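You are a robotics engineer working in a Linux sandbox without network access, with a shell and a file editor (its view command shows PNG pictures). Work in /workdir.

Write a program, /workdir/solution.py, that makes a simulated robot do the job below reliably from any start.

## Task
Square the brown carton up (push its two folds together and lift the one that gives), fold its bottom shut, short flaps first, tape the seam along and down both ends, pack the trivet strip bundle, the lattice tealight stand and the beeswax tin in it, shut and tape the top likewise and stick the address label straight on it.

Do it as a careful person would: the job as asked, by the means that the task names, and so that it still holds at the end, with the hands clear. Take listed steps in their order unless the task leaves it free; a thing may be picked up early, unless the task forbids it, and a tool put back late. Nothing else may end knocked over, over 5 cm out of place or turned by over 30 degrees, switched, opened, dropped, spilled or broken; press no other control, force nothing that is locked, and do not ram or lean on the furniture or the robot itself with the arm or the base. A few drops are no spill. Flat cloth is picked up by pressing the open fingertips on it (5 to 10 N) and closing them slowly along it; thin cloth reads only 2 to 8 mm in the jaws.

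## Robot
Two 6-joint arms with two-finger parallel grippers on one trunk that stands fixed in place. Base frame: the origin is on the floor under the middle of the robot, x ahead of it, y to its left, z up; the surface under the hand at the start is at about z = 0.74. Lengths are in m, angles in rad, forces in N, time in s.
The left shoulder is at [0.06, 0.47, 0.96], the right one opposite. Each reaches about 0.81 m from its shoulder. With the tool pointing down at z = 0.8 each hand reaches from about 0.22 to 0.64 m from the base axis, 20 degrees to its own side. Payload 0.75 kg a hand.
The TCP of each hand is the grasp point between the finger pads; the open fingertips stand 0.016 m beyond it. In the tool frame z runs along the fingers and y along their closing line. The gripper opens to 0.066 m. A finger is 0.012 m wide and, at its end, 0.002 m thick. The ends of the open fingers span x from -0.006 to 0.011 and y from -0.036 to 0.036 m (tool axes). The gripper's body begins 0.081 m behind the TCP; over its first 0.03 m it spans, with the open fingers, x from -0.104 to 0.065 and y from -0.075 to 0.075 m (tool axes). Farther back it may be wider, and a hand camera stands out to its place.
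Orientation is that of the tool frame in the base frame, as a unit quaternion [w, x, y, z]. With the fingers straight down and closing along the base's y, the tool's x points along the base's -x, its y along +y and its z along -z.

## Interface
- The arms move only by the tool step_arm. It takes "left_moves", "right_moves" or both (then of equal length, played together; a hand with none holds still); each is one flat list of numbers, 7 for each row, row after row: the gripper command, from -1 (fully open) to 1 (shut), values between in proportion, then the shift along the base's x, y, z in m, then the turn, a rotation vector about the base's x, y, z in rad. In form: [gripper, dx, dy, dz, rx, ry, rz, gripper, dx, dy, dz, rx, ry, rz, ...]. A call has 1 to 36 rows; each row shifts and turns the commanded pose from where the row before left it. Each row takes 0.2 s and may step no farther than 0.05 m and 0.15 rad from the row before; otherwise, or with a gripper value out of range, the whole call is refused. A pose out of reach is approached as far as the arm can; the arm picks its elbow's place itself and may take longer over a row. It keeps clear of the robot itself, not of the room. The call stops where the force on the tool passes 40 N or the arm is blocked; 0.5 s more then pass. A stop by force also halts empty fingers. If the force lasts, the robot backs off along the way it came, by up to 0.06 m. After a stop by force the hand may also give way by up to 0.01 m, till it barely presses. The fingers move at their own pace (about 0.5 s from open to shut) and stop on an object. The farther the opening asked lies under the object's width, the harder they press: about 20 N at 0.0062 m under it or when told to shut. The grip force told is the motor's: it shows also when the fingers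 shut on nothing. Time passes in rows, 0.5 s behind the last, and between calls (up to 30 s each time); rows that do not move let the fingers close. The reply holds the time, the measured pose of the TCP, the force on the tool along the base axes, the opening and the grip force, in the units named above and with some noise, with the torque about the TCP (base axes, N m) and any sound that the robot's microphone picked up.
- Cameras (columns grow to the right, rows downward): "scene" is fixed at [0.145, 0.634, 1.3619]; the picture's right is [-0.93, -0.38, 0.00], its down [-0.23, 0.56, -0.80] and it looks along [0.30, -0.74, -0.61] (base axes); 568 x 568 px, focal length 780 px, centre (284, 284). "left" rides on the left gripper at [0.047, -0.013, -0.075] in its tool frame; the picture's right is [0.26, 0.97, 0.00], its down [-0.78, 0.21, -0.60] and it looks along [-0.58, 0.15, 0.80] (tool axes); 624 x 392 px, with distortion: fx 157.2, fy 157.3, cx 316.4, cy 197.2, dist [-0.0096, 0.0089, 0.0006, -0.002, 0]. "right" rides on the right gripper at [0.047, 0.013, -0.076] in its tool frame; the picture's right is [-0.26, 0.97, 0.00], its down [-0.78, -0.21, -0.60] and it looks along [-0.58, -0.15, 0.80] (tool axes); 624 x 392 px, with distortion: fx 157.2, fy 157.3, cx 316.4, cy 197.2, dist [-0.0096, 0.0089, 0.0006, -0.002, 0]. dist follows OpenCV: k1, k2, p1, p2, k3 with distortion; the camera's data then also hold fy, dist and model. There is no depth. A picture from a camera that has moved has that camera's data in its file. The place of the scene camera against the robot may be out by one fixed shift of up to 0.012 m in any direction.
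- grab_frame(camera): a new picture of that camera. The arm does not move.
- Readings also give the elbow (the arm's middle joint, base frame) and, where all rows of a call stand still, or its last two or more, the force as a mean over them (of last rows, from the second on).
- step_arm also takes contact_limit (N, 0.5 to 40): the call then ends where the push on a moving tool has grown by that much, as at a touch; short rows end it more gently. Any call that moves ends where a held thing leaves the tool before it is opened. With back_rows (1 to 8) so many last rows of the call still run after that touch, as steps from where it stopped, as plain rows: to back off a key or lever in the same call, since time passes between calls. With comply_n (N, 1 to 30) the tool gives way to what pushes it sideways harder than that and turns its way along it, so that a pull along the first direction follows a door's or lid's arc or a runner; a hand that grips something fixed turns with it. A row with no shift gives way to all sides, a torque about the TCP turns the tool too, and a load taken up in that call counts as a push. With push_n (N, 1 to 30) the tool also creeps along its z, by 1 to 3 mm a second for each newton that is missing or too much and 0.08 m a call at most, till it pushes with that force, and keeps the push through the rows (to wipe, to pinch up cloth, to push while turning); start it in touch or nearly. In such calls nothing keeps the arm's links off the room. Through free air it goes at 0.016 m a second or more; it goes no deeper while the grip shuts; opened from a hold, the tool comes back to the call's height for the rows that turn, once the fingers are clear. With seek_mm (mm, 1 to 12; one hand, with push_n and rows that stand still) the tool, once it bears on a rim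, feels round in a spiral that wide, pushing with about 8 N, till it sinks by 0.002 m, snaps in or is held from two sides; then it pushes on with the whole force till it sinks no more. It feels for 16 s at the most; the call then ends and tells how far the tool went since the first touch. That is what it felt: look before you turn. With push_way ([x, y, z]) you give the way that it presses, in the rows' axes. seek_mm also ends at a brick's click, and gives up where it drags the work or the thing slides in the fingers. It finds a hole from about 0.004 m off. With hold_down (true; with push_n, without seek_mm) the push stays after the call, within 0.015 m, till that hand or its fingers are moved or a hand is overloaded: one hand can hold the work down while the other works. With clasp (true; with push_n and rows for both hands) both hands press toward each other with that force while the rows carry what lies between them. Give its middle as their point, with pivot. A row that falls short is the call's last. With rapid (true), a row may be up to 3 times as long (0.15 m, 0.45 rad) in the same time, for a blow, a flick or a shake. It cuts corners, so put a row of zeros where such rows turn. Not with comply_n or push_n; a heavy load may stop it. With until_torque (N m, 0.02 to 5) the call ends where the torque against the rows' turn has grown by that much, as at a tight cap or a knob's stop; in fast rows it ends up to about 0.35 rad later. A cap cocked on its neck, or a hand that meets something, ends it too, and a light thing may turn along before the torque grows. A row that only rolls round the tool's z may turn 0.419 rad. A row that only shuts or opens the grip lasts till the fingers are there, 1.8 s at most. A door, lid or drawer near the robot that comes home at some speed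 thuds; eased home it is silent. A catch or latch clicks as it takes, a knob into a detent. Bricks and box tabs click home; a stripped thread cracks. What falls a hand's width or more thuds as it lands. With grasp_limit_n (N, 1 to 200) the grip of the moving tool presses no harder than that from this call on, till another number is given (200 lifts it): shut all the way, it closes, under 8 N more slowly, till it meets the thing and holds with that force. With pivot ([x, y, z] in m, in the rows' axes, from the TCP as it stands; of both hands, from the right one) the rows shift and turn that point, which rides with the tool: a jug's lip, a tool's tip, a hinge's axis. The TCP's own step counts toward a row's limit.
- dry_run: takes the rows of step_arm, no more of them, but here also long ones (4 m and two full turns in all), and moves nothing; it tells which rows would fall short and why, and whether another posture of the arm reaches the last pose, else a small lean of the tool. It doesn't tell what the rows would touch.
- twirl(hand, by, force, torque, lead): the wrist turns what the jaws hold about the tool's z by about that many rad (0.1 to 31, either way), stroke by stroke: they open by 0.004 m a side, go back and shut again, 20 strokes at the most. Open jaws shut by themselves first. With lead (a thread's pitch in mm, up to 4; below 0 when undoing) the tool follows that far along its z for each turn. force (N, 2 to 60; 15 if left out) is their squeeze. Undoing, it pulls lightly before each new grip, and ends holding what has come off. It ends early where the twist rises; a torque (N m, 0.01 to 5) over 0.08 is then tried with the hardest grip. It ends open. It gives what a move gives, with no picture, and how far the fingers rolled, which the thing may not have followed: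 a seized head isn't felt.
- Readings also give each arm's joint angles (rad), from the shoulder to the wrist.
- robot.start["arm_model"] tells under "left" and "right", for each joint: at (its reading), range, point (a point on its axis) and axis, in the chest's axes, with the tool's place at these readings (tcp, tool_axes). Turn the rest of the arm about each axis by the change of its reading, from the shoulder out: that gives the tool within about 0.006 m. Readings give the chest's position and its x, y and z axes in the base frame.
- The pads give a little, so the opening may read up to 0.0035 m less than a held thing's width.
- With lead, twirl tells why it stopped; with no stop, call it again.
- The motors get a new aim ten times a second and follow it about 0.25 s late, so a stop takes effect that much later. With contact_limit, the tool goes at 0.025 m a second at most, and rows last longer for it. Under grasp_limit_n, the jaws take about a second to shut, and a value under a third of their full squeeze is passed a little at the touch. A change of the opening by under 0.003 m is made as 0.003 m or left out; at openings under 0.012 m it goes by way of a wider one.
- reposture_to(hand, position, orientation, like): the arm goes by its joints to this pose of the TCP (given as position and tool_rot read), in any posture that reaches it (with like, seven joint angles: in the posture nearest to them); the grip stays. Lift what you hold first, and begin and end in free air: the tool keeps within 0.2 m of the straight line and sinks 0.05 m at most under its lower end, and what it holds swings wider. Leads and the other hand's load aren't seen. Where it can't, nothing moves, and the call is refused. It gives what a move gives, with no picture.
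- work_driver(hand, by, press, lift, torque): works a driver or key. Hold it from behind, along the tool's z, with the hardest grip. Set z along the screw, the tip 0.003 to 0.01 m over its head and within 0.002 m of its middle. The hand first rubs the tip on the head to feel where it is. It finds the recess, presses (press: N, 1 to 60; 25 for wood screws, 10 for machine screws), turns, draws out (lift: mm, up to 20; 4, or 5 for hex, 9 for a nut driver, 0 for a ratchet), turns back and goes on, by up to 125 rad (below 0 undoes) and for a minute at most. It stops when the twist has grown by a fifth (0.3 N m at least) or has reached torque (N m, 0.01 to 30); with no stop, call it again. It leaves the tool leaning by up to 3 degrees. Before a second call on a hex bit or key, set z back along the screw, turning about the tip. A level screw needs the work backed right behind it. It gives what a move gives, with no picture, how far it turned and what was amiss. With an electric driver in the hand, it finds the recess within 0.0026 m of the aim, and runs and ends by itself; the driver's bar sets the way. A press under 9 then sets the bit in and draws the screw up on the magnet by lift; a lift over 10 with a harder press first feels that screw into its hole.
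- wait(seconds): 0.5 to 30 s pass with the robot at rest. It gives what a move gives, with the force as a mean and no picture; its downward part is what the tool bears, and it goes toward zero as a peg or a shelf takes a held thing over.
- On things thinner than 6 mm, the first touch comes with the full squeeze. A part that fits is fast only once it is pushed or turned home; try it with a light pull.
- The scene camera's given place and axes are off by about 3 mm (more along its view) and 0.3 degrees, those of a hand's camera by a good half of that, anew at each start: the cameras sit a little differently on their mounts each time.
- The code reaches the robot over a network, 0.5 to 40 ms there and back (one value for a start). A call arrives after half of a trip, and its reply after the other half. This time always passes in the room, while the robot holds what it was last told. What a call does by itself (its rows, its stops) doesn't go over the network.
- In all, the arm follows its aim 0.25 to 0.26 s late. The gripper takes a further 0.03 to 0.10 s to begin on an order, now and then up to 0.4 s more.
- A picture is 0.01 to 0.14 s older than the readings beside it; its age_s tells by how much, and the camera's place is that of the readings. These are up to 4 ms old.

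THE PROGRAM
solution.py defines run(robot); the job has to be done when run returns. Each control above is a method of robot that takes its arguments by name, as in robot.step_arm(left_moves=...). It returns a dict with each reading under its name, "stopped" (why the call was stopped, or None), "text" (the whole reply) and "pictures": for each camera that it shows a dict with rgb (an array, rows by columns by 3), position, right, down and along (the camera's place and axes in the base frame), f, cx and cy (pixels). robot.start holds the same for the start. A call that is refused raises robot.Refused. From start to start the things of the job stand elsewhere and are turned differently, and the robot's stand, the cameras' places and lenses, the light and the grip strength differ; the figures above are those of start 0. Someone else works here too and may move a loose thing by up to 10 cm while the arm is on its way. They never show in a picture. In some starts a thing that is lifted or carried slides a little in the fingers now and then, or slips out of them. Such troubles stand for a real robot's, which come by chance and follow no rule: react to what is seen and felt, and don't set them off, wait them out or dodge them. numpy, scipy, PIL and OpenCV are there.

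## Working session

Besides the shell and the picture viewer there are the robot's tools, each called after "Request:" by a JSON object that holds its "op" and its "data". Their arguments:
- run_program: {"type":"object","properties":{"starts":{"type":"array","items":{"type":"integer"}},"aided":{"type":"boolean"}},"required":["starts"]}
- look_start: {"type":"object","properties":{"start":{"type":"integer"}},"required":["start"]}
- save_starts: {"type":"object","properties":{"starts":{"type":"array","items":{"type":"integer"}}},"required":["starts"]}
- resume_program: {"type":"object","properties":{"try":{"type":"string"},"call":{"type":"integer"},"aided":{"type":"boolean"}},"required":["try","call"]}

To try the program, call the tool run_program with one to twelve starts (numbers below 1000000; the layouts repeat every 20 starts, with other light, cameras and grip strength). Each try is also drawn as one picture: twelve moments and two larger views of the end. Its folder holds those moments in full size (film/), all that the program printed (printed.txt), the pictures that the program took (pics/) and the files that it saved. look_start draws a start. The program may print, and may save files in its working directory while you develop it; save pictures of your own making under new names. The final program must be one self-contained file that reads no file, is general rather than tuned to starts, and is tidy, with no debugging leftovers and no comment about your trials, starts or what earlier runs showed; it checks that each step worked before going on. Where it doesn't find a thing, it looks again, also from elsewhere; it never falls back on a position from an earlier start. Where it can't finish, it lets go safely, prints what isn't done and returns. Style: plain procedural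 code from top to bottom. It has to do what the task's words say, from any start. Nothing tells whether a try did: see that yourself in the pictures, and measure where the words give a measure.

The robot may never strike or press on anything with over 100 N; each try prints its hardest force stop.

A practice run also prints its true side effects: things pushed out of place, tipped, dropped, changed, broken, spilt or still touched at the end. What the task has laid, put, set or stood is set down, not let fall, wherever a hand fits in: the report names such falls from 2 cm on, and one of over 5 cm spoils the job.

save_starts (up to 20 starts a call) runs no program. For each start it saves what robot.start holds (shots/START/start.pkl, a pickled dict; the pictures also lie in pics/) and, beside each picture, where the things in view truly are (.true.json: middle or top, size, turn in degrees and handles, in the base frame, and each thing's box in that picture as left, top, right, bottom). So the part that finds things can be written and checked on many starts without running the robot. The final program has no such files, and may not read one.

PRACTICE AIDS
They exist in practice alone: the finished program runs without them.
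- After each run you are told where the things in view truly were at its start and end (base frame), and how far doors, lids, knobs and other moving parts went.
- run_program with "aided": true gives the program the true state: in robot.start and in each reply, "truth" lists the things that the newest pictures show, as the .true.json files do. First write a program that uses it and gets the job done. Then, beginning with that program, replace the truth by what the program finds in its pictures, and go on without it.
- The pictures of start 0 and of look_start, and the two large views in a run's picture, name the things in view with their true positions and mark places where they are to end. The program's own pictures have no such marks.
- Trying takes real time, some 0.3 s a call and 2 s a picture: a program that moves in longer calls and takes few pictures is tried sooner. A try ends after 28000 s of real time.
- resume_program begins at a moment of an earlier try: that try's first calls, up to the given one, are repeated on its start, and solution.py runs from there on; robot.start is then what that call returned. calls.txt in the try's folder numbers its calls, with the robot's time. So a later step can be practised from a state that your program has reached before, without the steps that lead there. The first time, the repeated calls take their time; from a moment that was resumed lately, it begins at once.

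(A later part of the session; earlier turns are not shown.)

```bash
cd /workdir; cat dev/src/c_vision.py dev/src/d_find.py
```

```text
# ---------------------------------------------------------------- pictures

def ramp(values, low, high):
    return np.clip((values - low) / (high - low), 0, 1)


def colours(rgb):
    """Brightness and warmth, and how well each pixel fits each class of colour."""
    smooth = cv2.GaussianBlur(rgb.astype("f4"), (0, 0), 0.7) + 12
    light = np.log(smooth)
    tints = light[..., :2] - light[..., 1:]
    grey = np.vstack([tints[np.abs(tints).sum(-1) < 0.22][::16], np.zeros((1, 2), "f4")])
    red, yellow = np.moveaxis(tints - np.median(grey, 0), -1, 0)
    card = ramp(red + yellow, 0.15, 0.27)
    return {"light": smooth[..., 1], "warmth": smooth[..., 0] - smooth[..., 2], "card": card,
            "red": ramp(red, 0.42, 0.55), "yellow": ramp(yellow - red, 0.15, 0.25),
            "wood": card * ramp(red - yellow, -0.08, -0.03) * ramp(red, 0.55, 0.42),
            "white": ramp(light[..., 1], 4.95, 5.25) * (1 - card)}


def take(name):
    """A new picture, with what is needed to work out where its camera truly was."""
    shot = call("grab_frame", camera=name)["pictures"][name]
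    picture = {"name": name, "rgb": shot["rgb"], **colours(shot["rgb"]), "place": vec(*shot["position"]),
               "axes": np.column_stack([shot["right"], shot["down"], shot["along"]]),
               "focal": vec(shot["f"], shot.get("fy", shot["f"])), "centre": vec(shot["cx"], shot["cy"]),
               "lens": shot.get("dist", np.zeros(5)),
               "joints": {hand: read_joints(hand) for hand in HANDS},
               "gaps": {hand: opening(hand) for hand in HANDS}}
    height, width = picture["card"].shape
    pixels = np.stack(np.meshgrid(np.arange(2, width, 4), np.arange(2, height, 4)), -1)
    rays = np.dstack([(pixels - picture["centre"]) / picture["focal"], np.ones(pixels.shape[:2])])
    covered = hidden(2 * rays.reshape(-1, 3), seen_from(robot_boxes(picture), *camera_pose(picture)))
    clear = cv2.resize(1.0 - covered.reshape(rays.shape[:2]), (width - 4, height - 4))
    return {**picture, "clear": np.pad(clear, 2).astype("f4")}


def camera_pose(picture, x=None):
    """Where the camera was, by the calibration x."""
    x = BELIEF["x"] if x is None else x
    name, p, R = picture["name"], picture["place"], picture["axes"]
    mount = x[MOUNT[name]]
    p, R = p + R @ mount[:3], R @ rotation(mount[3:])
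    if name == "scene":
        return p, R
    read_p, read_R = forward(name, picture["joints"][name])
    true_p, true_R = forward(name, picture["joints"][name] + x[ZERO[name]])
    return true_p + true_R @ read_R.T @ (p - read_p), true_R @ read_R.T @ R


def project(picture, points):
    """The pixels of points that are given in the camera's axes."""
    x, y = (np.clip(points[..., i] / np.maximum(points[..., 2], 1e-3), -3, 3) for i in (0, 1))
    k1, k2, p1, p2, k3 = picture["lens"]
    r2 = x * x + y * y
    k = 1 + r2 * (k1 + r2 * (k2 + r2 * k3))
    bent = [x * k + 2 * p1 * x * y + p2 * (r2 + 2 * x * x), y * k + p1 * (r2 + 2 * y * y) + 2 * p2 * x * y]
    return np.stack(bent, -1) * picture["focal"] + picture["centre"]


def in_frame(picture, points):
    pixels = project(picture, points)
    size = vec(*picture["card"].shape[::-1])
    return (points[..., 2] > 0.03) & (pixels > 2).all(-1) & (pixels < size - 3).all(-1)


def lookup(image, pixels):
    flat = pixels.reshape(len(pixels), -1, 2).astype("f4")
    values = cv2.remap(image, flat, None, cv2.INTER_LINEAR, borderMode=cv2.BORDER_REPLICATE)
    return values.reshape(pixels.shape[:-1] + image.shape[2:])


# Things are modelled as boxes: (middles, axes, half sizes), one row for each box.

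def as_boxes(boxes):
    return tuple(np.array(column) for column in zip(*boxes))


def seen_from(boxes, p, R):
    return (boxes[0] - p) @ R, R.T @ boxes[1], boxes[2]


def hidden(points, boxes):
    """Which of the points, in the camera's axes, lie behind one of the boxes."""
    middles, axes, halves = boxes
    origin = -np.einsum("kij,ki->kj", axes, middles)[:, None]
    rays = points @ axes + 1e-12
    halves = np.maximum(halves - 0.0004, 1e-5)[:, None]
    a, b = (-halves - origin) / rays, (halves - origin) / rays
    enter, leave = np.minimum(a, b).max(-1), np.maximum(a, b).min(-1)
    return ((enter < leave) & (enter < 0.999) & (leave > 0)).any(0)


DECK = vec(0, 0, 0.815), np.eye(3), vec(0.175, 0.6, 0.02)
FINGER = ((0.004, 0.012, 0.010, 0.0035), (-0.021, 0.013, 0.017, 0.0075), (-0.057, 0.024, 0.025, 0.012))
BODY = [(vec(0, 0, -0.098), vec(0.022, 0.075, 0.017)), (vec(0.045, 0, -0.1), vec(0.02, 0.035, 0.022)),
        (vec(-0.05, 0, -0.135), vec(0.054, 0.035, 0.03)), (vec(0, 0, -0.165), vec(0.04, 0.04, 0.05))]


def hand_boxes(gap):
    """The fingers and the body of a gripper, in its tool's axes."""
    fingers = [(vec(0.002, s * (gap / 2 + thickness - 0.001), z), vec(width, thickness, length))
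               for s in (1, -1) for z, length, width, thickness in FINGER]
    return [(middle, np.eye(3), half) for middle, half in fingers + BODY]


def moved(boxes, p, R):
    return [(p + R @ middle, R @ axes, half) for middle, axes, half in boxes]


def robot_boxes(picture):
    """The parts of the robot that may hide something in a picture."""
    boxes = [DECK]
    for hand in HANDS:
        p, R, points, _ = chain(hand, picture["joints"][hand] + BELIEF["x"][ZERO[hand]])
        parts = hand_boxes(picture["gaps"][hand])
        boxes += moved(parts[:6] if hand == picture["name"] else parts, p, R)
        for a, b in ((points[1], points[2]), (points[2], points[4])):
            half = vec(0.04, 0.045, np.linalg.norm(b - a) / 2 + 0.02)
            boxes.append(((a + b) / 2, frame(b - a, Z + 0.01 * X), half))
    return as_boxes(boxes)


def edge_points(halves, spacing):
    """Points along the boxes' edges: their box, their place in it and the edge's direction."""
    rows = [(k, np.insert(vec(*signs), axis, t) * half, np.eye(3)[axis])
            for k, half in enumerate(halves) for axis in range(3)
            for signs in itertools.product((-1, 1), repeat=2)
            for count in [int(2 * half[axis] / spacing)]
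            for t in (np.arange(count) + 0.5) / max(count, 1) * 2 - 1]
    return tuple(np.array(column) for column in zip(*rows))


def placed(edges, boxes, chosen=slice(None), along=0):
    box, place, direction = (column[chosen] for column in edges)
    return boxes[0][box] + np.einsum("nij,nj->ni", boxes[1][box], place + along * direction)


def edge_profiles(picture, colour, boxes, points, across, reach):
    """For each point of a model's edges: how much like that edge the pixels across it look."""
    pixels, along = project(picture, points), across[:, ::-1] * vec(1, -1)
    steps = np.arange(-reach, reach + 1.0)
    grid = (pixels[:, None, None] + steps[:, None, None] * across[:, None, None]
            + vec(-2, 0, 2)[:, None] * along[:, None, None])
    strips = lookup(np.dstack([picture["light"], 1.5 * picture["warmth"], colour]), grid)
    strips[..., :2] /= strips[..., :1].mean((1, 2), keepdims=True)
    mean = strips.mean(2)
    slope = np.linalg.norm(np.gradient(mean[..., :2], axis=1), axis=-1)
    slant = np.linalg.norm(strips[:, :, 2, :2] - strips[:, :, 0, :2], axis=-1) / 4
    strength = np.maximum(slope - 1.5 * slant - 0.008, 0)
    peaks = (slope == maximum_filter1d(slope, 3, axis=1)) * strength / (strength + 0.04)
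    aside = np.c_[2.5 * across / picture["focal"], np.zeros(len(points))] * points[:, 2:]
    outline = hidden(9 * (points + aside), boxes) * 1.0 - hidden(9 * (points - aside), boxes)
    padded = np.pad(mean[..., 2], ((0, 0), (3, 3)), "edge")
    ahead, behind = padded[:, 6:], padded[:, :-6]
    inside = np.where(outline[:, None] > 0, ahead, behind)
    right_colours = np.where(outline[:, None] == 0, 0.6 * np.maximum(ahead, behind),
                             0.25 * inside + 0.75 * np.maximum(outline[:, None] * (ahead - behind), 0))
    return peaks * right_colours, slope, outline != 0


def search(profiles, weights, J, start, spread):
    """Samples ever closer round the step of the parameters that puts most points on edges."""
    reach, rows = profiles.shape[1] // 2, np.arange(len(J))
    step = np.zeros(len(start))
    for _ in range(4):
        blur = max(0.9, 0.35 * np.sqrt(np.median(np.einsum("ni,ij,nj->n", J, spread, J))))
        soft = np.max([np.roll(profiles, k, 1) * np.exp(-k * k / (2 * blur * blur))
                       for k in range(-int(2 * blur), int(2 * blur) + 1)], axis=0)
        soft[:, [0, -1]] = 0
        tries = np.vstack([step, CHANCE.multivariate_normal(step, spread, 600)])
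        places = np.clip(np.rint(tries @ J.T + reach), 0, 2 * reach).astype(int)
        merit = soft[rows, places] @ weights - 0.003 * weights.sum() * ((start + tries) ** 2).sum(1)
        best = tries[np.argsort(-merit)[:30]]
        step, spread = best.mean(0), 0.25 * spread + 0.75 * np.cov(best.T)
    return step, spread


def refine(profiles, slope, weights, J, start):
    """Least squares on the nearest edges: the step, its information and each point's support."""
    reach, rows = profiles.shape[1] // 2, np.arange(len(J))
    steps, step = np.arange(-reach, reach + 1.0), np.zeros(len(start))
    for _ in range(3):
        near = profiles * np.exp(-(steps - (J @ step)[:, None]) ** 2 / 3.4)
        k = np.clip(near.argmax(1), 1, 2 * reach - 1)
        support = near[rows, k]
        low, mid, high = (slope[rows, k + j] for j in (-1, 0, 1))
        found = steps[k] + np.clip(0.5 * (low - high) / np.minimum(low + high - 2 * mid, -1e-6), -0.5, 0.5)
        weighted = 0.25 * J.T * support * weights
        step = np.linalg.solve(weighted @ J + np.eye(len(step)), weighted @ found - start)
    return step, weighted @ J, support


def fit_edges(picture, colour, edges, model, covariance):
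    """Fits model(y), boxes in the camera's axes, to a picture; y is near 0 by the covariance.

    Gives y, its information, a score and the share of the visible outline that was found.
    """
    root = np.linalg.cholesky(covariance)
    w, spread = np.zeros(len(root)), np.eye(len(root))
    robot = seen_from(robot_boxes(picture), *camera_pose(picture))
    for turn in range(7):
        boxes = model(root @ w)
        points = placed(edges, boxes)
        chosen = np.flatnonzero(in_frame(picture, points))
        chosen = chosen[~hidden(points[chosen], boxes)]
        chosen = chosen[~hidden(points[chosen], robot)]
        if len(chosen) < 10:
            return {"y": 0 * w, "information": 0 * spread, "score": 0, "share": 0}
        pixels = project(picture, points[chosen])
        along = project(picture, placed(edges, boxes, chosen, 0.002)) - pixels
        length = np.linalg.norm(along, axis=1) + 1e-9
        across, weights = along[:, ::-1] * vec(-1, 1) / length[:, None], np.minimum(2 * length, 1)
        J = np.array([((project(picture, placed(edges, model(root @ (w + 0.01 * e)), chosen)) - pixels)
                       * across).sum(1) / 0.01 for e in np.eye(len(w))]).T
        reach = int(np.clip(2.5 * np.percentile(np.einsum("ni,ij,nj->n", J, spread, J), 80) ** 0.5, 6, 60))
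        profiles, slope, outline = edge_profiles(picture, colour, boxes, points[chosen], across, reach)
        if turn < 4:
            step, spread = search(profiles, weights, J, w, spread)
            spread = (4 if turn < 3 else 0) * spread + 1e-4 * np.eye(len(w))
        else:
            step, information, support = refine(profiles, slope, weights, J, w)
        w = w + step
    back = np.linalg.inv(root)
    return {"y": root @ w, "information": back.T @ information @ back, "score": support @ weights,
            "share": ((support > 0.1) * weights) @ outline / (weights @ outline + 3)}


CHANCE = np.random.default_rng(0)


# ---------------------------------------------------------------- the carton's model
# Its x runs along the long walls and its z toward the top flaps. The walls are numbered
# round it, 0 and 2 being the long ones; flaps 0 to 3 are their top flaps and 4 to 7 their
# bottom flaps. A flap's angle is 0 in line with its wall and 90 when shut, and the corner
# angle between walls 0 and 3 is 2 when the carton lies flat and 90 when it is square.

LENGTH, WIDTH, CARD, FLAP = 0.21, 0.14, 0.0035, 0.07
HINGE = (0.0505, 0.047) * 2
END, FLANK, LID = LENGTH / 2 + CARD, WIDTH / 2 + CARD, HINGE[0] + CARD / 2
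PANELS = 0.5 * np.array([(LENGTH, 2 * HINGE[0], CARD), (WIDTH, 2 * HINGE[1], CARD)] * 2
                        + [(LENGTH - 2 * CARD, FLAP, CARD), (WIDTH - 2 * CARD, FLAP, CARD)] * 4)
CARTON_EDGES = edge_points(PANELS, 0.008)

# One belief holds the joints' zero errors, the cameras' mounts and the carton's state.
ZERO = {"left": slice(0, 6), "right": slice(6, 12)}
MOUNT = {"left": slice(12, 18), "right": slice(18, 24), "scene": slice(24, 30)}
PLACE, TURN, CORNER, FLAPS, CARTON = slice(30, 33), slice(33, 36), 36, slice(37, 45), slice(30, 45)
RIG_SPREAD = vec(*[0.035, 0.01, 0.012, 0.07, 0.035, 0.06] * 2, *([0.0018] * 3 + [0.003] * 3) * 2,
                 *[0.012] * 3, *[0.006] * 3)
BELIEF = {}


def folds(corner):
    """The four folds between the walls, in the carton's axes."""
    short, long = WIDTH * compass(-corner), LENGTH * X
    return np.array([-long - short, long - short, long + short, short - long]) / 2


def carton(x=None):
    """The carton's middle, axes, corner angle and flap angles."""
    x = BELIEF["x"] if x is None else x
    return x[PLACE].copy(), rotation(x[TURN]) @ BELIEF["axes"], x[CORNER], x[FLAPS].copy()


def carton_boxes(p, R, corner, flaps):
    middles, axes = np.zeros((12, 3)), np.zeros((12, 3, 3))
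    ends = folds(corner)
    for wall in range(4):
        a, b = ends[wall], ends[(wall + 1) % 4]
        along = unit(b - a)
        out = vec(-along[1], along[0], 0)
        middles[wall], axes[wall] = (a + b + CARD * out) / 2, (along, Z, out)
        for flap, up in ((wall, Z), (wall + 4, -Z)):
            c, s = cos(flaps[flap]), sin(flaps[flap])
            middles[flap + 4] = middles[wall] + HINGE[wall] * up + FLAP / 2 * (c * up - s * out)
            axes[flap + 4] = along, c * up - s * out, c * out + s * up
    return middles @ R.T + p, R @ axes.transpose(0, 2, 1), PANELS


def expect(p=None, R=None, corner=None, flaps=None):
    """Sets what the carton should be like after a step; flaps maps numbers to angles."""
    x = BELIEF["x"]
    now = carton()
    BELIEF["axes"], x[TURN] = now[1] if R is None else R, 0
    x[PLACE], x[CORNER] = now[0] if p is None else p, now[2] if corner is None else corner
    for flap, angle in (flaps or {}).items():
        x[FLAPS][flap] = angle


def doubt(slide=0.004, yaw=1.5, corner=0.0, flaps=None, rise=0.0005, tilt=0.2):
    """Widens the belief by how far the carton may have got from what is expected."""
    angles = [(flaps or {}).get(flap, 0.2) for flap in range(8)]
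    spread = vec(slide, slide, rise, *np.radians([tilt, tilt, yaw]), corner, *angles)
    BELIEF["P"][CARTON, CARTON] += np.diag(spread ** 2)


def observe(picture, tries=2):
    """Improves the belief by the carton's edges in a picture; tells how well they fitted."""
    def relative(x):
        eye, axes = camera_pose(picture, x)
        p, R, corner, flaps = carton(x)
        return (p - eye) @ axes, axes.T @ R, np.r_[corner, flaps]

    def change(x):
        p, R, shape = relative(x)
        return np.r_[p - start[0], turn_between(start[1], R), shape - start[2]]

    def model(y):
        shape = start[2] + y[6:]
        return carton_boxes(start[0] + y[:3], rotation(y[3:6]) @ start[1], shape[0], shape[1:])

    x, P = BELIEF["x"], BELIEF["P"]
    start = relative(x)
    H = np.array([change(x + 1e-4 * e) / 1e-4 for e in np.eye(len(x))]).T
    C = H @ P @ H.T + np.diag(vec(*[0.0007] * 3, *[0.003] * 3, 0.1, *[0.4] * 8) ** 2)
    fit = max((fit_edges(picture, picture["card"], CARTON_EDGES, model, C) for _ in range(tries)),
              key=lambda f: f["score"])
    if fit["share"] < 0.5 or fit["score"] < 12:
        return 0
    gain = P @ H.T @ np.linalg.inv(C)
    left = np.linalg.inv(np.linalg.inv(C) + fit["information"])
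    BELIEF.update(x=x + gain @ fit["y"], P=P - gain @ (C - left) @ gain.T)
    return fit["score"]


# ---------------------------------------------------------------- finding things

SURVEY = {
    "left": ((-0.5, 0.3, 0.9, -0.1, 1.9, 1.5), (-0.6, 0.0, 1.9, -0.9, 0.7, 0.6),
             (-1.1, 0.7, 0.8, 0.0, 1.5, 0.6), (-1.2, 0.2, 1.8, 0.7, 0.4, -1.0),
             (-1.0, 0.2, 1.8, -0.7, 0.6, -1.7)),
    "right": ((-0.3, -0.1, 1.6, -0.2, 1.8, -2.1), (-0.9, 0.2, 2.0, 0.7, 1.7, 0.3),
              (0.0, -0.3, 2.4, 1.0, 0.9, -1.0), (0.6, 0.2, 1.0, -0.3, 1.8, -1.7),
              (0.6, 0.2, 1.4, -0.2, 1.7, -0.4), (0.9, 0.3, 1.4, -0.1, 1.3, 1.0))}


def survey(turn):
    """Pictures of the whole table from many sides, first by one hand and then by the other."""
    pictures = []
    travel({hand: vec(*HOME[hand], 0, 1.5, 0) for hand in HANDS}, dict.fromkeys(HANDS, OPEN))
    for hand in HANDS:
        for q in SURVEY[hand]:
            swing({hand: [vec(*q) + vec(0, 0, 0, turn, 0, 0)] * 2})
            pictures.append(take(hand))
        pictures.append(take("scene"))
        go_home(hand)
    return pictures


def patch(middle, half_x, half_y, cell):
    """A level grid of points."""
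    x, y = (cell * np.arange(-int(half / cell), int(half / cell) + 1) for half in (half_x, half_y))
    return level(middle) + np.stack(np.meshgrid(x, y, [0], indexing="ij"), -1)[:, :, 0]


def mosaic(pictures, colour, points):
    """How much of a colour the pictures show at the points, the steeper views counting more."""
    total, weight = np.zeros((2, *points.shape[:-1]))
    for picture in pictures:
        eye, axes = camera_pose(picture)
        rays = (points - eye) @ axes
        steep = (eye[2] - points[..., 2]) / np.linalg.norm(rays, axis=-1)
        pixels = project(picture, rays)
        seen = lookup(picture["clear"], pixels) * (rays[..., 2] > 0.03) * (steep > 0.35) * steep ** 2
        total += seen * lookup(picture[colour], pixels)
        weight += seen
    return total / (weight + 1e-6)


def oblong(length, width, x0=0, y0=0):
    return lambda x, y: np.maximum(np.abs(x - x0) - length / 2, np.abs(y - y0) - width / 2)


def disc(radius, x0=0, y0=0):
    return lambda x, y: np.hypot(x - x0, y - y0) - radius


# A look is a list of (colour, height, outline); an outline gives the distance to its edge.
LOOKS = {
    "carton": [("card", 0.005, oblong(LENGTH + WIDTH, 2 * (HINGE[0] + FLAP)))],
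    "trivet": [("wood", 0.019, lambda x, y: oblong(0.046, 0.042, 0.047)(np.abs(x), y)),
               ("white", 0.019, oblong(0.048, 0.042))],
    "stand": [("wood", 0.025, lambda x, y: np.maximum(oblong(0.052, 0.052)(x, y), -disc(0.018)(x, y))),
              ("white", 0.022, disc(0.018))],
    "tin": [("yellow", 0.02, disc(0.02))],
    "label": [("white", 0.075, oblong(0.114, 0.076))],
    "leaflet": [("white", 0.005, oblong(0.03, 0.42, 0.015))],
    "gun": [("red", 0.04, oblong(0.12, 0.022)), ("red", 0.054, disc(0.035, 0.13, 0.024))]}
EXTENT = {"carton": 0.24, "trivet": 0.09, "stand": 0.05, "tin": 0.035, "label": 0.085,
          "leaflet": 0.24, "gun": 0.18}
YAWS = {"carton": range(-180, 0, 3), "trivet": range(-90, 90, 6), "stand": range(0, 90, 10), "tin": [0],
        "label": range(-90, 90, 5), "leaflet": range(-30, 30, 3), "gun": range(-60, 60, 3)}
TABLE_TOP = vec(0.44, -0.22, 0), 0.34, 0.68


def best_match(name, pictures, area, cell, yaws):
    """How well, where and at which heading the look of a thing best fits within an area."""
    grid = patch(area[0], area[1] + EXTENT[name], area[2] + EXTENT[name], cell)
    allowed = (np.abs(grid - level(area[0]))[..., :2] <= area[1:]).all(-1)
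    views = [mosaic(pictures, colour, grid + (TABLE + height) * Z) for colour, height, _ in LOOKS[name]]
    found = []
    for yaw in yaws:
        x, y, _ = np.moveaxis(patch(NIL, EXTENT[name], EXTENT[name], cell) @ about(Z, yaw), -1, 0)
        merit = 0
        for view, (_, _, outline) in zip(views, LOOKS[name]):
            inside = ramp(outline(x, y), cell / 2, -cell / 2)
            border = (outline(x, y) < 0.006 + 0.1 * EXTENT[name]) - inside
            kernel = inside / inside.sum() - (0.5 if name == "carton" else 1) * border / border.sum()
            merit = merit + allowed * cv2.filter2D(view, -1, kernel) / len(views)
        found.append((merit.max(), yaw, np.unravel_index(merit.argmax(), merit.shape)))
    merit, yaw, cell = max(found)
    return merit, grid[cell], yaw


def locate(name, pictures, area=TABLE_TOP):
    """The merit, place and heading of a thing on the table."""
    _, place, yaw = best_match(name, pictures, area, 0.004, YAWS[name])
    return best_match(name, pictures, (place, 0.006, 0.006), 0.001, yaw + np.arange(-6, 7) * (name != "tin"))


def lying(yaw):
    """The axes of the carton when it lies on its front wall."""
    return np.column_stack([compass(yaw), -Z, compass(yaw + 90)])


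def calibrate(pictures):
    """Finds the flat carton, either way round, and fits the arms and cameras to it."""
    _, place, yaw = best_match("carton", pictures, (vec(0.35, -0.22, 0), 0.2, 0.3), 0.006, YAWS["carton"])
    prior = np.diag(RIG_SPREAD ** -2)
    for hand in HANDS:
        J = jacobian(hand, vec(*HOME[hand], 0, 1.5, 0))
        prior[ZERO[hand], ZERO[hand]] += J.T @ J / 0.012 ** 2
    outcomes = []
    for turn in (0, 180):
        BELIEF.update(x=np.zeros(45))
        expect(place + (TABLE + CARD + WIDTH * sin(2) / 2) * Z, lying(yaw + turn), 2)
        for _ in range(2):
            BELIEF["P"] = np.pad(np.linalg.inv(prior), (0, 15))
            doubt(0.015, 3, rise=0.0002, tilt=0.05)
            scores = [observe(picture) for picture in pictures]
        outcomes.append((sum(scores), np.count_nonzero(scores), dict(BELIEF)))
    _, fitted, belief = max(outcomes, key=lambda outcome: outcome[0])
    BELIEF.update(belief)
    return fitted >= 7


THING = {}
SURE = {"trivet": 0.5, "stand": 0.3, "tin": 0.4, "label": 0.55, "leaflet": 0.3, "gun": 0.45}


def find_everything():
    """Calibrates and notes where each thing is; looks round again if something is missing."""
    pictures = []
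    for turn in (0, 0.15):
        pictures += survey(turn)
        if calibrate(pictures):
            found = {name: locate(name, pictures) for name in SURE}
            THING.update({name: seen[1:] for name, seen in found.items() if seen[0] > SURE[name]})
            if len(THING) == len(SURE):
                return
    raise RuntimeError(f"found only {list(THING)}")


def look(*cameras, **doubts):
    """Brings the belief about the carton up to date, searching wider if it is not in place."""
    pictures = [take(camera) for camera in cameras or HANDS]
    doubt(**doubts)
    for _ in range(3):
        if sum(observe(picture) for picture in pictures):
            return pictures
        doubt(0.025, 8)
    raise RuntimeError("the carton is not to be seen where it should be")
```

```bash
cd /workdir; cat dev/src/e_carry.py dev/src/f_carton.py dev/src/z_run.py
```

```text
# ---------------------------------------------------------------- carrying the goods

GOODS = {"trivet": vec(0.14, 0.042, 0.019), "stand": vec(0.052, 0.052, 0.04), "tin": vec(0.05, 0.05, 0.02)}
GRIP_HEIGHT = {"trivet": 0.021, "stand": 0.036, "tin": 0.021}
SYMMETRY = {"trivet": 180, "stand": 90, "tin": 30}
LEANS = (0, 10, -10, 20, -20, 30, -30, 40, -40)


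def block(middle, size):
    """A box that stands on the point middle."""
    return middle + size[2] / 2 * Z, np.eye(3), size / 2


def body(name, place, yaw):
    """The boxes of a thing. Its place is on the floor under it, the table's height being 0."""
    if name == "label":
        yaw, parts = wrap(yaw, 180), [block(0.015 * X, vec(0.146, 0.12, 0.076))]
    elif name == "gun":
        parts = [block(NIL, vec(0.13, 0.03, 0.044)), block(vec(0.125, 0.024, 0), vec(0.12, 0.11, 0.058)),
                 block(vec(0.21, -0.02, 0), vec(0.08, 0.055, 0.058))]
    elif name == "leaflet":
        parts = [(vec(0.097 + s * 0.046, 0, 0.133), about(Y, -20 * s), vec(0.003, 0.21, 0.141)) for s in (1, -1)]
    else:
        parts = [block(NIL, GOODS[name] * (vec(0.9, 0.9, 1) if name == "tin" else 1))]
    return moved(parts, place + TABLE * Z, about(Z, yaw))


def obstacles(*but):
    boxes = [DECK] + [box for name in THING if name not in but for box in body(name, *THING[name])]
    return as_boxes(boxes + ([] if "carton" in but else list(zip(*carton_boxes(*carton())))))


def outline(boxes):
    boxes = as_boxes(boxes)
    return placed(edge_points(np.maximum(boxes[2], 0.005), 0.01), boxes)


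def clearance(points, boxes):
    """How near the points come to the boxes."""
    beyond = np.abs((points - boxes[0][:, None]) @ boxes[1]) - boxes[2][:, None]
    return (np.linalg.norm(np.maximum(beyond, 0), axis=-1) + np.minimum(beyond.max(-1), 0)).min()


def hand_room(p, R, boxes, points=outline(hand_boxes(OPEN))):
    points = points @ R.T + p
    near = np.linalg.norm(np.maximum(np.abs(((p - boxes[0])[:, None] @ boxes[1])[:, 0]) - boxes[2], 0), axis=1) < 0.2
    return clearance(points, [column[near] for column in boxes]) if near.any() else 0.1


def grasps(hand, name, place, yaw, lean, boxes):
    """The poses, with their room, in which a hand can hold a good at a place."""
    found = []
    for way in yaw + np.arange(0, 360, SYMMETRY[name]):
        R = frame(sin(lean) * compass(way) - cos(lean) * Z, compass(way))
        p = place + (TABLE + GRIP_HEIGHT[name]) * Z - 0.0025 * R[:, 0]
        if postures(hand, p + 0.07 * Z, R) and postures(hand, p, R):
            found.append((hand_room(p, R, boxes), p, R))
    return sorted((g for g in found if g[0] > 0.003), key=lambda g: -g[0])


def carry_path(start, end, height, turn):
    """Up from one grasp, across at a height while turning about the upright, and down to the other."""
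    first, last = start[0] + 0.07 * Z, end[0] + 0.07 * Z
    across = []
    for t in shares(max(10, abs(turn) / 7)):
        p = first + t * (last - first)
        p[2] += np.interp(t, (0, 0.15, 0.85, 1), (0, 1, 1, 0)) * max(height - p[2], 0)
        across.append((first + np.interp(t, (0.15, 0.85), (0, 1)) * level(last - first) + (p[2] - first[2]) * Z,
                       about(Z, t * turn) @ start[1]))
    return [(first, start[1]), start, (first, start[1]), *across, end]


def plan_carry(name, targets, height):
    """The best way found of taking a good to one of the targets, which come in order of merit."""
    boxes = obstacles(name)
    picks = {(hand, lean): grasps(hand, name, *THING[name], lean, boxes) for hand in HANDS for lean in LEANS}
    best = (0.003, None)
    for rank, target in enumerate(targets):
        for (hand, lean), starts in picks.items():
            ceiling = 0.016 - 0.0001 * abs(lean) - 0.0002 * rank
            ends = grasps(hand, name, *target, lean, boxes) if starts and ceiling > best[0] else []
            for (room, *start), (other, *end) in itertools.product(starts[:4], ends[:4]):
                merit = ceiling - max(0.016 - min(room, other), 0) * ceiling / 0.016
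                turn = wrap(heading(end[1][:, 1]) - heading(start[1][:, 1]))
                for turn in (turn, turn - 360 * np.sign(turn)):
                    if merit > best[0] and abs(turn) < 230:
                        path = carry_path(start, end, height, turn)
                        if best_posture(hand, path)[0] > 0.08:
                            best = merit, (hand, path, (target[0], THING[name][1] + turn))
    return best[1]


def refind(name, hand):
    """Looks for a thing from where the hand is; tells whether it is still in its place."""
    place, yaw = THING[name]
    pictures = [take(hand)]
    merit, *seen = locate(name, pictures, (place, 0.02, 0.02))
    if merit > SURE[name] and np.linalg.norm(seen[0] - place) < 0.012:
        THING[name] = seen[0], yaw + wrap(seen[1] - yaw, SYMMETRY.get(name, 360)) * (name != "tin")
        return True
    return False


def search_for(name):
    """Looks for a thing that has been moved, first from above its last place, then everywhere."""
    pictures = []
    for hand, q in sorted(((hand, vec(*q)) for hand in HANDS for q in SURVEY[hand]),
                          key=lambda view: np.linalg.norm(level(forward(*view)[0]) - THING[name][0])):
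        travel({hand: q}, {hand: OPEN})
        pictures.append(take(hand))
        go_home(hand)
        merit, *seen = locate(name, pictures, (THING[name][0], 0.16, 0.16))
        if len(pictures) > 2 and merit > SURE[name]:
            THING[name] = tuple(seen)
            return
    raise RuntimeError(f"the {name} is lost")


def carry(name, targets, height):
    """Takes a good to one of the targets; tells whether any of them was within reach."""
    for _ in range(4):
        plan = plan_carry(name, targets, height)
        if not plan:
            return False
        hand, path, target = plan
        before = THING[name]
        reach({hand: [(*path[0], OPEN)] + path})
        if not refind(name, hand):
            search_for(name)
            continue
        turn = THING[name][1] - before[1]
        start = THING[name][0] + about(Z, turn) @ (path[1][0] - before[0]), about(Z, turn) @ path[1][1]
        path = carry_path(start, path[-1], height, target[1] - THING[name][1])
        if pick_and_put(hand, GOODS[name][1], path):
            THING[name] = target
            return True
        search_for(name)
    raise RuntimeError(f"the {name} could not be carried")


def pick_and_put(hand, width, path):
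    """Grips gently, carries, sets down and lets go; tells whether the good came all the way."""
    def holding():
        return abs(opening(hand) - width) < 0.007

    above, (end, R) = path[-2][0], path[-1]
    go({hand: path[0]})
    settle(hand, within=0.002)
    go({hand: path[1]}, step=0.015)
    go({hand: (None, None, width - 0.012)}, still=3, grasp_limit_n=12)
    arrived = holding()
    if arrived:
        try:
            go({hand: path[2]}, step=0.015)
            play({hand: path[3:-1]})
            settle(hand, within=0.002)
            go({hand: (end + 0.008 * Z,)}, step=0.015)
            arrived = holding()
            go({hand: (end - 0.002 * Z,)}, step=0.004, free=False)
        except RuntimeError:
            if holding():
                raise
            arrived = False
    go({hand: (None, None, min(width + 0.012, OPEN))}, still=1, grasp_limit_n=200)
    shift({hand: (above[2] if arrived else max(path[0][0][2], ARM[hand]["p"][2])) * Z - ARM[hand]["p"][2] * Z})
    go_home(hand)
    return arrived


def table_places(name, busy, wish):
    """Free places for a good among the other things, the nearest to the wished one first."""
    others = obstacles(name)
    leftmost = max(middle[1] + 0.02 for middle in (obstacles("carton")[0][1:]))
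    shape = outline(body(name, NIL, 0))
    found = []
    for x, y in itertools.product(np.arange(0.26, 0.61, 0.02), np.arange(leftmost, -0.3, -0.02)):
        for yaw in {"trivet": (0, 45, 90, 135), "stand": (0, 45), "tin": (0,)}[name]:
            points = shape @ about(Z, yaw).T + vec(x, y, 0)
            on_table = points[:, 0].min() > 0.225 and points[:, 1].max() < leftmost + 0.035
            if on_table and clearance(points, others) > 0.015 and clearance(points, busy) > 0.012:
                found.append((np.linalg.norm(vec(x, y, 0) - wish), (vec(x, y, 0), yaw)))
    return [target for _, target in sorted(found, key=lambda f: f[0])][:60]


def make_room(busy):
    """Moves those goods aside that lie where the carton and the hands will be."""
    for _ in range(2 * len(GOODS)):
        in_the_way = [name for name in GOODS if clearance(outline(body(name, *THING[name])), busy) < 0.006]
        if not any(carry(name, table_places(name, busy, THING[name][0]), 0.87) for name in in_the_way):
            break
    if in_the_way:
        raise RuntimeError(f"there is no room to put the {in_the_way[0]} aside")


# ---------------------------------------------------------------- erecting the carton

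SITE = {}
ON_FLAPS = TABLE + HINGE[0] + FLAP
ON_BOTTOM = TABLE + LID
CLASP_GAP = 0.044


def outward(R, hand):
    """The direction out of that end of the carton which is nearer to a hand."""
    return R[:, 0] * np.sign(R[1, 0]) * SIDE[hand]


def fold_tool(R, hand):
    return frame(-cos(38) * Z - sin(38) * outward(R, hand), -X)


def clasp_aim(hand, p, R, grip, back=0.0, force=0.0):
    """Open fingertips on an end wall. The grip is (place, camera's side, lean) in the carton's axes."""
    out = outward(R, hand)
    point = p + R @ grip[0] + (END + back) * out
    return *touching(point, -out, R @ grip[1], grip[2]), CLASP_GAP, -force * out


def away(R):
    """The level direction across the carton, away from the robot."""
    return unit(np.cross(outward(R, "left"), Z))


def roll_path(p, R, rising, end, offset, camera, lean=0):
    """The carton's poses, each with its grip, as it is lifted, rolled a quarter and set down."""
    turn = wrap(90 - heading(R[:, 0]), 180)
    path = [(p, R, (offset @ R, camera @ R, 0))]
    for t in np.linspace(0, 1, 16):
        axes = about(Z, t * turn) @ about(np.cross(rising, Z), 90 * t) @ R
        path.append((level(p + t * (end - p)) + 0.9 * Z, axes, (offset @ R, camera @ R, t * lean)))
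    return path + [(end, *path[-1][1:])]


def onto_flaps(p, R, corner, spot):
    middle = level(p + 0.04 / np.tan(np.radians(corner)) * R[:, 0]) + (TABLE + FLANK) * Z
    return roll_path(middle, R, -R[:, 2], spot + ON_FLAPS * Z, 0.04 * Z, R[:, 2])


def onto_side(p, R, _, spot):
    return roll_path(p, R, away(R), spot + (TABLE + FLANK) * Z, 0.04 * away(R), -Z)


def onto_bottom(p, R, _, spot):
    return roll_path(p, R, R[:, 2], spot + ON_BOTTOM * Z, 0.04 * Z + 0.028 * R[:, 2], -R[:, 2], -12)


def plan_site():
    """Chooses where to open and to work the carton; gives the boxes that must then be free."""
    p, R, _, _ = carton()
    axes = lying(90 * np.sign(R[1, 0]))
    fixed = obstacles("carton", *GOODS)

    def clasps(*steps):
        return [(hand, *clasp_aim(hand, *step, back)[:2])
                for step in steps for hand in HANDS for back in (0, 0.025)]

    def opening_poses(place):
        return clasps(onto_flaps(place - WIDTH / 2 * axes[:, 0], axes, 90, place)[0]) + [
            (hand, *tip_at(place + TABLE * Z + far * outward(axes, hand), fold_tool(axes, hand)))
            for hand in HANDS for far in (0.175, 0.195)]

    def working_poses(place):
        first = onto_side(place + ON_FLAPS * Z, frame(-Z, Y), 90, place)
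        second = onto_bottom(*first[-1][:2], 90, place)
        return clasps(first[0], first[-1], second[0], second[-1])

    def best(poses, ys):
        def room(place):
            return min(0.01, *(hand_room(*aim, fixed) if postures(hand, *aim) else -1 for hand, *aim in poses(place)))

        return max((vec(x, y, 0) for y in ys for x in (0.32, 0.31)), key=room)

    SITE["spot"] = spot = best(working_poses, np.arange(-0.17, -0.08, 0.01))
    SITE["flat"] = flat = best(opening_poses, np.arange(-0.27, 0, 0.01))
    busy = [box for _, *aim in opening_poses(flat) + working_poses(spot)
            for box in moved(hand_boxes(CLASP_GAP), *aim)]
    for yaw in range(0, 180, 20):
        busy += moved([block(NIL, vec(2 * END + 0.02, 2 * FLANK + 0.01, 0.1))], spot + TABLE * Z, about(Z, yaw))
    busy.append(block(spot + TABLE * Z, vec(2 * (HINGE[0] + FLAP) + 0.01, 2 * END + 0.01, 0.1)))
    for t in (0.25, 0.5, 0.75, 1):
        busy += moved([block(NIL, vec(LENGTH + WIDTH, 2 * (HINGE[0] + FLAP), 0.01))],
                      *blend((level(p) + TABLE * Z, about(Z, heading(R[:, 0]))),
                             (flat + TABLE * Z, about(Z, heading(axes[:, 0]))), t))
    return as_boxes(busy)


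def drag():
    """Slides the flat carton under the open fingertips to where it is to be opened."""
    for attempt in range(5):
        p, R, _, _ = carton()
        turn = wrap(90 - heading(R[:, 0]), 180)
        if np.abs(level(p) - SITE["flat"]).max() < 0.01 and abs(turn) < 4:
            return
        spot = np.clip(0.3 - p[0], 0, 0.04) * away(R) + 0.01 * R[:, 0]
        path = [touching(level(p + t * (SITE["flat"] - p)) + about(Z, t * turn) @ spot + (TABLE + 0.012) * Z,
                         -Z, -about(Z, t * turn) @ away(R), 0) for t in np.linspace(0, 1, 15)]
        if attempt == 0:
            reach({"right": [(path[0][0] + 0.15 * Z, path[0][1], OPEN)] + path})
            look("right", slide=0.003)
            if np.linalg.norm(carton()[0] - p) > 0.01:
                continue
        go({"right": (path[0][0] + 0.015 * Z, path[0][1])})
        go({"right": (*path[0], None, -9 * Z)}, step=0.006, free=False)
        play({"right": [(*aim, None, -9 * Z) for aim in path]}, free=False)
        went = level(pose("right")[0] - path[-1][0])
        go({"right": (ARM["right"]["p"] + 0.01 * Z,)}, step=0.006, free=False)
        shift({"right": 0.15 * Z})
        expect(SITE["flat"] + went + p[2] * Z, about(Z, turn) @ R)
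        look("right", slide=0.012, yaw=5)
    raise RuntimeError("the flat carton would not slide into place")


def open_folds(height):
    """Pushes the two folds together, lifts the one that gives and bends it well past square."""
    p, R, _, _ = carton()
    u = unit(level(R[:, 0]))
    anchor, lifter = HANDS if u[1] < 0 else HANDS[::-1]
    tools = {hand: fold_tool(R, hand) for hand in HANDS}

    def beside(back, z):
        return {hand: (*tip_at(level(carton()[0]) + (0.175 + back) * outward(carton()[1], hand) + z * Z, tools[hand]), 0)
                for hand in HANDS}

    reach({hand: [(*beside(0.04, TABLE + 0.13)[hand][:2], OPEN), beside(0, TABLE)[hand]] for hand in HANDS})
    look(slide=0.002, yaw=0.5)
    go(beside(0.018, TABLE + 0.012))
    go(beside(0.015, TABLE - 0.008), step=0.005, free=False)
    touch = {hand: fingertips(hand)[2] for hand in HANDS}
    ends = {anchor: beside(0.004, touch[anchor] + 0.001)[anchor][0], lifter: beside(0.004, touch[lifter] + height)[lifter][0]}
    go({hand: (ends[hand] + 0.011 * outward(R, hand) + 0.001 * Z,) for hand in HANDS})
    go({hand: (ends[hand],) for hand in HANDS}, step=0.005)
    settle(*HANDS, within=0.0007, weights=vec(0.3, 0.3, 1))
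    ends = {anchor: ends[anchor] + 0.003 * u - 0.001 * Z, lifter: ends[lifter] - 0.005 * u}
    for force, lift in ((2, 0), (10, 0), (14, 0.012)):
        go({anchor: (ends[anchor], None, None, force * u), lifter: (ends[lifter] + lift * Z, None, None, -force * u)},
           step=0.004, still=2 * (lift > 0))
        print('   fold',force,[(h,((fingertips(h)[2]-touch[h])*1000).round(1),((pose(h)[0]-ARM[h]['p'])@u*1000).round(1)) for h in HANDS])
    base, start = pose(anchor)[0], pose(lifter)[0]

    def arc(angle):
        return start + WIDTH * ((cos(angle) - cos(7)) * u + (sin(angle) - sin(7)) * Z)

    for angle, force in ((12, 10), (20, 7), (35, 5), (50, 4), (65, 3), (80, 3)):
        push = force * unit(arc(angle) - base)
        go({anchor: (base, None, None, push - 4 * Z), lifter: (arc(angle), None, None, -push)}, step=0.008)
        print('   arc',angle,[(h,((pose(h)[0]-ARM[h]['p'])*1000).round(0)) for h in HANDS])
    go({lifter: (arc(88), None, None, -u - 3 * Z)}, step=0.008)
    go({anchor: (base - 0.03 * u + 0.03 * Z,)})
    go({anchor: (base - 0.12 * u + 0.2 * Z, None, OPEN)})
    play({lifter: [(arc(angle), None, None, -u - 3 * Z) for angle in np.arange(90, 136, 3)]})
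    call("wait", seconds=3)
    play({lifter: [(arc(angle) + 0.015 * Z,) for angle in np.arange(130, 74, -5)]}, free=False)
    go({lifter: (ARM[lifter]["p"] + 0.06 * u + 0.08 * Z, None, OPEN)}, step=0.02)
    expect(level(p) - WIDTH / 2 * (1 - cos(83)) * u + (TABLE + CARD + WIDTH / 2 * sin(83)) * Z, corner=83)
    look(slide=0.01, yaw=3, corner=5, rise=0.001, flaps=dict.fromkeys(range(8), 1))


def roll_over(plan):
    """Clasps the carton by its ends and takes it along the path that a plan gives."""
    def aims(step, back=0.0, force=0.0, up=0.0):
        return {hand: clasp_aim(hand, step[0] + up * Z, *step[1:], back + felt[hand], force) for hand in HANDS}

    felt = dict.fromkeys(HANDS, 0)
    path = plan(*carton()[:3], SITE["spot"])
    reach({hand: [(*aims(path[0], 0.07, up=0.1)[hand][:2], OPEN)] + [aims(step)[hand] for step in path] for hand in HANDS})
    go({hand: (*aim[:2], OPEN) for hand, aim in aims(path[0], 0.07, up=0.03).items()})
    look(slide=0.002, yaw=0.5, corner=0.5)
    path = plan(*carton()[:3], SITE["spot"])
    go(aims(path[0], 0.025))
    settle(*HANDS, within=0.002)
    go(aims(path[0], -0.008), step=0.006, free=False)
    felt = {hand: (pose(hand)[0] - ARM[hand]["p"]) @ outward(path[0][1], hand) - 0.008 for hand in HANDS}
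    print('   felt',felt)
    go(aims(path[0], force=7))
    go(aims(path[1], force=7), step=0.015)
    play({hand: [aims(step, force=7)[hand] for step in path[2:-1]] for hand in HANDS})
    print('   held',[(h,((pose(h)[0]-ARM[h]['p'])*1000).round(0)) for h in HANDS])
    go(aims(path[-1], force=7, up=0.015), step=0.015)
    go(aims(path[-1], force=7, up=-0.003), step=0.005)
    go(aims(path[-1], 0.03), step=0.01, free=False)
    go({hand: (*aim[:2], OPEN) for hand, aim in aims(path[-1], 0.08, up=0.1).items()})
    expect(*path[-1][:2])
    look(slide=0.008, yaw=3, corner=4, rise=0.001, flaps=dict.fromkeys(range(8), 1.5))


def begin(robot):
    LINK.update(robot=robot, reading=robot.start)
    BELIEF.update(x=np.zeros(45), P=np.zeros((45, 45)), axes=np.eye(3))
    for hand in HANDS:
        ARM[hand] = {"gap": OPEN, "bias": SAG}
        adopt(hand)
```

```bash
cd /workdir; cat dev/w.py; cat dev/dry.py; cat /tmp/d1.py; cat dev/build; cat dev/p dev/pp; cat solution.py
```

```text
"""dev wrapper around sol.py: counts calls, keeps truth, saves/restores state"""
import sys, pickle, glob, os, traceback, time
sys.path.insert(0,'/workdir/dev')
import numpy as np
import sol
from sol import *
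import box
np.set_printoptions(precision=4,suppress=True,linewidth=170)
D={'n':0,'T':{},'new':{},'pics':[]}
STATE=[k for k in ('ARM','BELIEF','THING','SITE','GUN') if hasattr(sol,k)]
_call=sol.call; _take=sol.take
def dcall(name,**kw):
    D['n']+=1; r=_call(name,**kw)
    if name=='grab_frame' and r.get('truth') is not None: D['new']={t['name']:t for t in r['truth']}; D['T'].update(D['new'])
    if r.get('heard') and D.get('loud',1): print('      heard',D['n'],r['heard'])
    if r.get('stopped') or 'out of reach' in r.get('text','') or 'would meet' in r.get('text',''): print('   STOP',D['n'],name,r.get('stopped'),[l[:160] for l in r['text'].split('\n') if 'reach' in l or 'meet' in l])
    snap(); return r
def dtake(name):
    p=_take(name); p['truth']=D['new']; p['n']=D['n']; return p
sol.call=call=dcall; sol.take=take=dtake
def snap():
    if D.get('dry'): return
    with open('states.pkl','ab') as f: pickle.dump(dict(n=D['n'],T=D['T'],reading={k:v for k,v in LINK['reading'].items() if k not in('pictures','truth','arm_model')},**{k:getattr(sol,k) for k in STATE}),f)
def states(run,start='*'):
    o={}
    with open(glob.glob(f'/workdir/runs/{run:03d}_start{start}')[0]+'/states.pkl','rb') as f:
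        while True:
            try: s=pickle.load(f)
            except EOFError: return o
            o[s['n']]=s
def restore(robot,run,n,start='*'):
    s=states(run,start)[n]; D.update(n=n,T=s['T']); LINK.update(robot=robot,reading=s['reading'])
    for k in STATE: getattr(sol,k).clear(); getattr(sol,k).update(s.get(k,{}))
def mark(name): snap(); print('MARK',name,'call',D['n'],'t',LINK['reading']['time_s'])
def slim(p): return {k:v for k,v in p.items() if k not in('light','warmth','card','red','yellow','wood','white','clear')}
def guard(f):
    def run(robot):
        try: f(robot)
        except Exception as e:
            print('ABORT',repr(e)[:200],[(t.name,t.lineno) for t in traceback.extract_tb(e.__traceback__)][1:])
        if not D.get('dry'): snap(); print('.\n'*3+' '*3000)
    return run
NAMES={'trivet':'trivet strip bundle','stand':'lattice tealight stand','tin':'beeswax tin','label':'address label','gun':'red tape gun'}
def true_place(name,T=None):
    t=(T or D['T'])[NAMES[name]]; c=np.array(t['handles'][0] if name=='gun' else t['centre']); return c+D.get('off',NIL),t['yaw']+(90 if name=='label' else 0)
PERIOD={'trivet':180,'stand':90,'tin':1,'label':180,'gun':360}
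def to_robot(p,R=None):
    Q,t=D['T'].get('frame',(np.eye(3),NIL)); return Q@p+t if R is None else (Q@p+t,Q@R)
def true_place(name,T=None):
    t=(T or D['T'])[NAMES[name]]; c=np.array(t['handles'][0] if name=='gun' else t['centre']); return to_robot(c),t['yaw']+(90 if name=='label' else 0)+heading(D['T'].get('frame',(np.eye(3),))[0][:,0])
def align():
    D['T'].pop('frame',None); N=[n for n in NAMES if NAMES[n] in D['T']]
    a=level(np.array([true_place(n)[0] for n in N]+[box.state(D['T'])[0]]*3)); b=level(np.array([THING[n][0] for n in N]+[carton()[0]]*3)); A,B=a-a.mean(0),b-b.mean(0)
    Q=about(Z,np.degrees(np.arctan2(np.cross(A,B)[:,2].sum(),(A*B).sum()))); D['T']['frame']=Q,b.mean(0)-Q@a.mean(0)
    print('align',(D['T']['frame'][1]*1000).round(),round(heading(Q[:,0]),1),'worst',np.abs(A@Q.T-B).max().round(4))
FL=[f'{n} {e} flap' for e in('top','bottom') for n in box.WALLS]
def truth(T=None):
    p,R,th,ang=box.state(T or D['T']); return (*to_robot(p,R),th,np.array([ang.get(k,np.nan) for k in FL]))
def compare(tag,T):
    p,R,c,f=carton(); s='%s n=%d (%.3f %.3f %.3f) yaw %.0f c %.0f f %s'%(tag,D['n'],*p,heading(R[:,0]),c,' '.join('%.0f'%a for a in f))
    try:
        q,Q,th,g=truth(T); e=(p-q)*1000; a=np.degrees(np.linalg.norm(turn_between(R,Q))); s+=' | err %.0f %.0f %.0f a %.1f c %.0f'%(*e,a,c-th)+''.join(' f%d=%.0f'%(i,g[i]) for i in range(8) if abs(f[i]-g[i])>5)
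    except Exception as e: s+=' | no truth'
    print(s)
_look=sol.look
def dlook(*cams,**kw):
    if D.get('dry'): return []
    B={k:v.copy() for k,v in BELIEF.items()}; got=[]; tk=sol.take; sol.take=lambda c:(got.append(tk(c)),got[-1])[1]
    try: return _look(*cams,**kw)
    finally:
        sol.take=tk; T={}
        for p in got: T.update(p['truth'])
        tag=sys._getframe(1).f_code.co_name
        with open('looks.pkl','ab') as f: pickle.dump(dict(tag=tag,n=D['n'],B=B,kw=kw,pics=[slim(p) for p in got],T=T,frame=D['T'].get('frame')),f)
        if D.get('loud',1): compare(tag,T)
        snap()
sol.look=look=dlook
"""kinematic stand-in for the robot"""
from w import *
import w, json
class Fake:
    def __init__(s,n):
        s.start=pickle.load(open(f'/workdir/shots/{n}/start.pkl','rb')); LINK['reading']=s.start; s.q={h:read_joints(h) for h in HANDS}; s.c={h:forward(h,s.q[h]) for h in HANDS}; s.g={h:OPEN for h in HANDS}; s.t=0; s.lim=200; s.log=[]
    def reply(s):
        r=dict(stopped=None,text='',time_s=s.t)
        for h in HANDS:
            p,R=forward(h,s.q[h]); r.update({h+'_position':p,h+'_tool_rot':np.roll(Rotation.from_matrix(R).as_quat(),1),h+'_joint angles':np.insert(s.q[h]*JOINT_SIGN[h],2,0),h+'_finger_gap':s.g[h],h+'_force':NIL})
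        return r
    def step_arm(s,**k):
        s.t+=0.5+0.2*max(len(k.get(h+'_moves',[]))//7 for h in HANDS)
        for h in HANDS:
            for r in np.reshape(k.get(h+'_moves',[]),(-1,7)):
                s.c[h]=s.c[h][0]+r[1:4],rotation(r[4:])@s.c[h][1]; q=inverse(h,*s.c[h],s.q[h]); s.g[h]=(1-r[0])/2*OPEN+0.012*(k.get('grasp_limit_n',s.lim)<100)
                if q is not None: s.q[h]=q
                if BELIEF.get('x') is not None and THING:
                    a=hand_room(*forward(h,s.q[h]),obstacles('carton',*D.get('ignore',())),outline(hand_boxes(s.g[h])) if 0 else HP)
                    s.log.append((D.get('stage'),h,a,min(*(s.q[h]-LOWEST),*(HIGHEST-s.q[h])),np.linalg.norm(chain(h,s.q[h])[2][4]-SHOULDER[h]),(HP@forward(h,s.q[h])[1].T)[:,2].min()+forward(h,s.q[h])[0][2]))
        s.lim=k.get('grasp_limit_n',s.lim); return s.reply()
    def reposture_to(s,hand,position,orientation,like):
        s.q[hand]=np.delete(like,2)*JOINT_SIGN[hand]; s.c[hand]=forward(hand,s.q[hand]); return s.reply()
    def wait(s,seconds): s.t+=seconds; return s.reply()
HP=outline(hand_boxes(0.05))
L=pickle.load(open('/workdir/dev/layouts.pkl','rb'))
def setup(n):
    D['dry']=1; sol.SAG=np.zeros(6); sol.FRICTION=np.zeros(6); sol.STIFFNESS=vec(80,160,160,50,80,20)*1e4; r=Fake(n); THING.clear(); begin(r)
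    travel({h:vec(*HOME[h],0,1.5,0) for h in HANDS}); THING.update(L[n][0]); expect(*L[n][1:],2); sol.print=lambda *a,**k:0
    sol.take=lambda c:None; sol.observe=lambda p:100; sol.locate=lambda name,*a,**k:(1,*THING[name])
    return r
def stages(n,steps):
    r=setup(n); o='%2d'%n; t=time.time()
    for name,f in steps:
        r.log=[]
        try: x=f()
        except Exception as e: o+=' %s FAIL %s %s'%(name,e,[(t.name,t.lineno) for t in traceback.extract_tb(e.__traceback__)][2:4]); break
        if r.log: v=np.array([l[2:] for l in r.log]); o+=' |%s room %.0f%s lim %.2f r %.2f'%(name,v[:,0].min()*1000,r.log[v[:,0].argmin()][1][0],v[:,1].min(),v[:,2].max())
        if isinstance(x,str): o+=' '+x
    print(o,'(%.0fs)'%(time.time()-t))
import sys; sys.path.insert(0,'/workdir/dev')
from dry import *
def room():
    b=plan_site(); old=dict(THING); make_room(b); r=LINK['robot']; r.log=[]
    return 'spot %.2f flat %.2f %.2f '%(SITE['spot'][1],*SITE['flat'][:2])+' '.join('%s(%.2f %.2f)'%(n[:3],*THING[n][0][:2]) for n in GOODS if np.linalg.norm(old[n][0]-THING[n][0])>0.001)
for n in map(int,sys.argv[1:]) if sys.argv[1:] else range(20): stages(n,[('room',room),('drag',drag),('open',lambda:open_folds(0.0065)),('stand',lambda:roll_over(onto_flaps)),('flip',lambda:(expect(R=about(Z,180)@carton()[1],corner=90,flaps=dict.fromkeys(range(4,8),90)),roll_over(onto_side),roll_over(onto_bottom)))])
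#!/bin/bash
cat /workdir/dev/src/*.py > /workdir/dev/sol.py
#!/bin/bash
# print the last run's printed.txt
d=$(ls -d /workdir/runs/* | tail -1); echo $d; grep -v '^[ .]*$' $d/printed.txt | cut -c1-${1:-200}
#!/bin/bash
/workdir/dev/p 130 | sed 's/Z \[.*th [0-9]*//; s/roller \[.*//' | paste -sd' ' | sed 's/   gun  h/\n/g; s/  */ /g' | cut -c1-220
import sys; sys.path.insert(0,'/workdir/dev')
from w import *
@guard
def run(robot):
    begin(robot); sv=sol.survey
    def s(t): P=sv(t); pickle.dump([slim(p) for p in P],open('survey.pkl','wb')); pickle.dump(D['T'],open('truth.pkl','wb')); return P
    sol.survey=s
    find_everything(); align(); mark('found')
```

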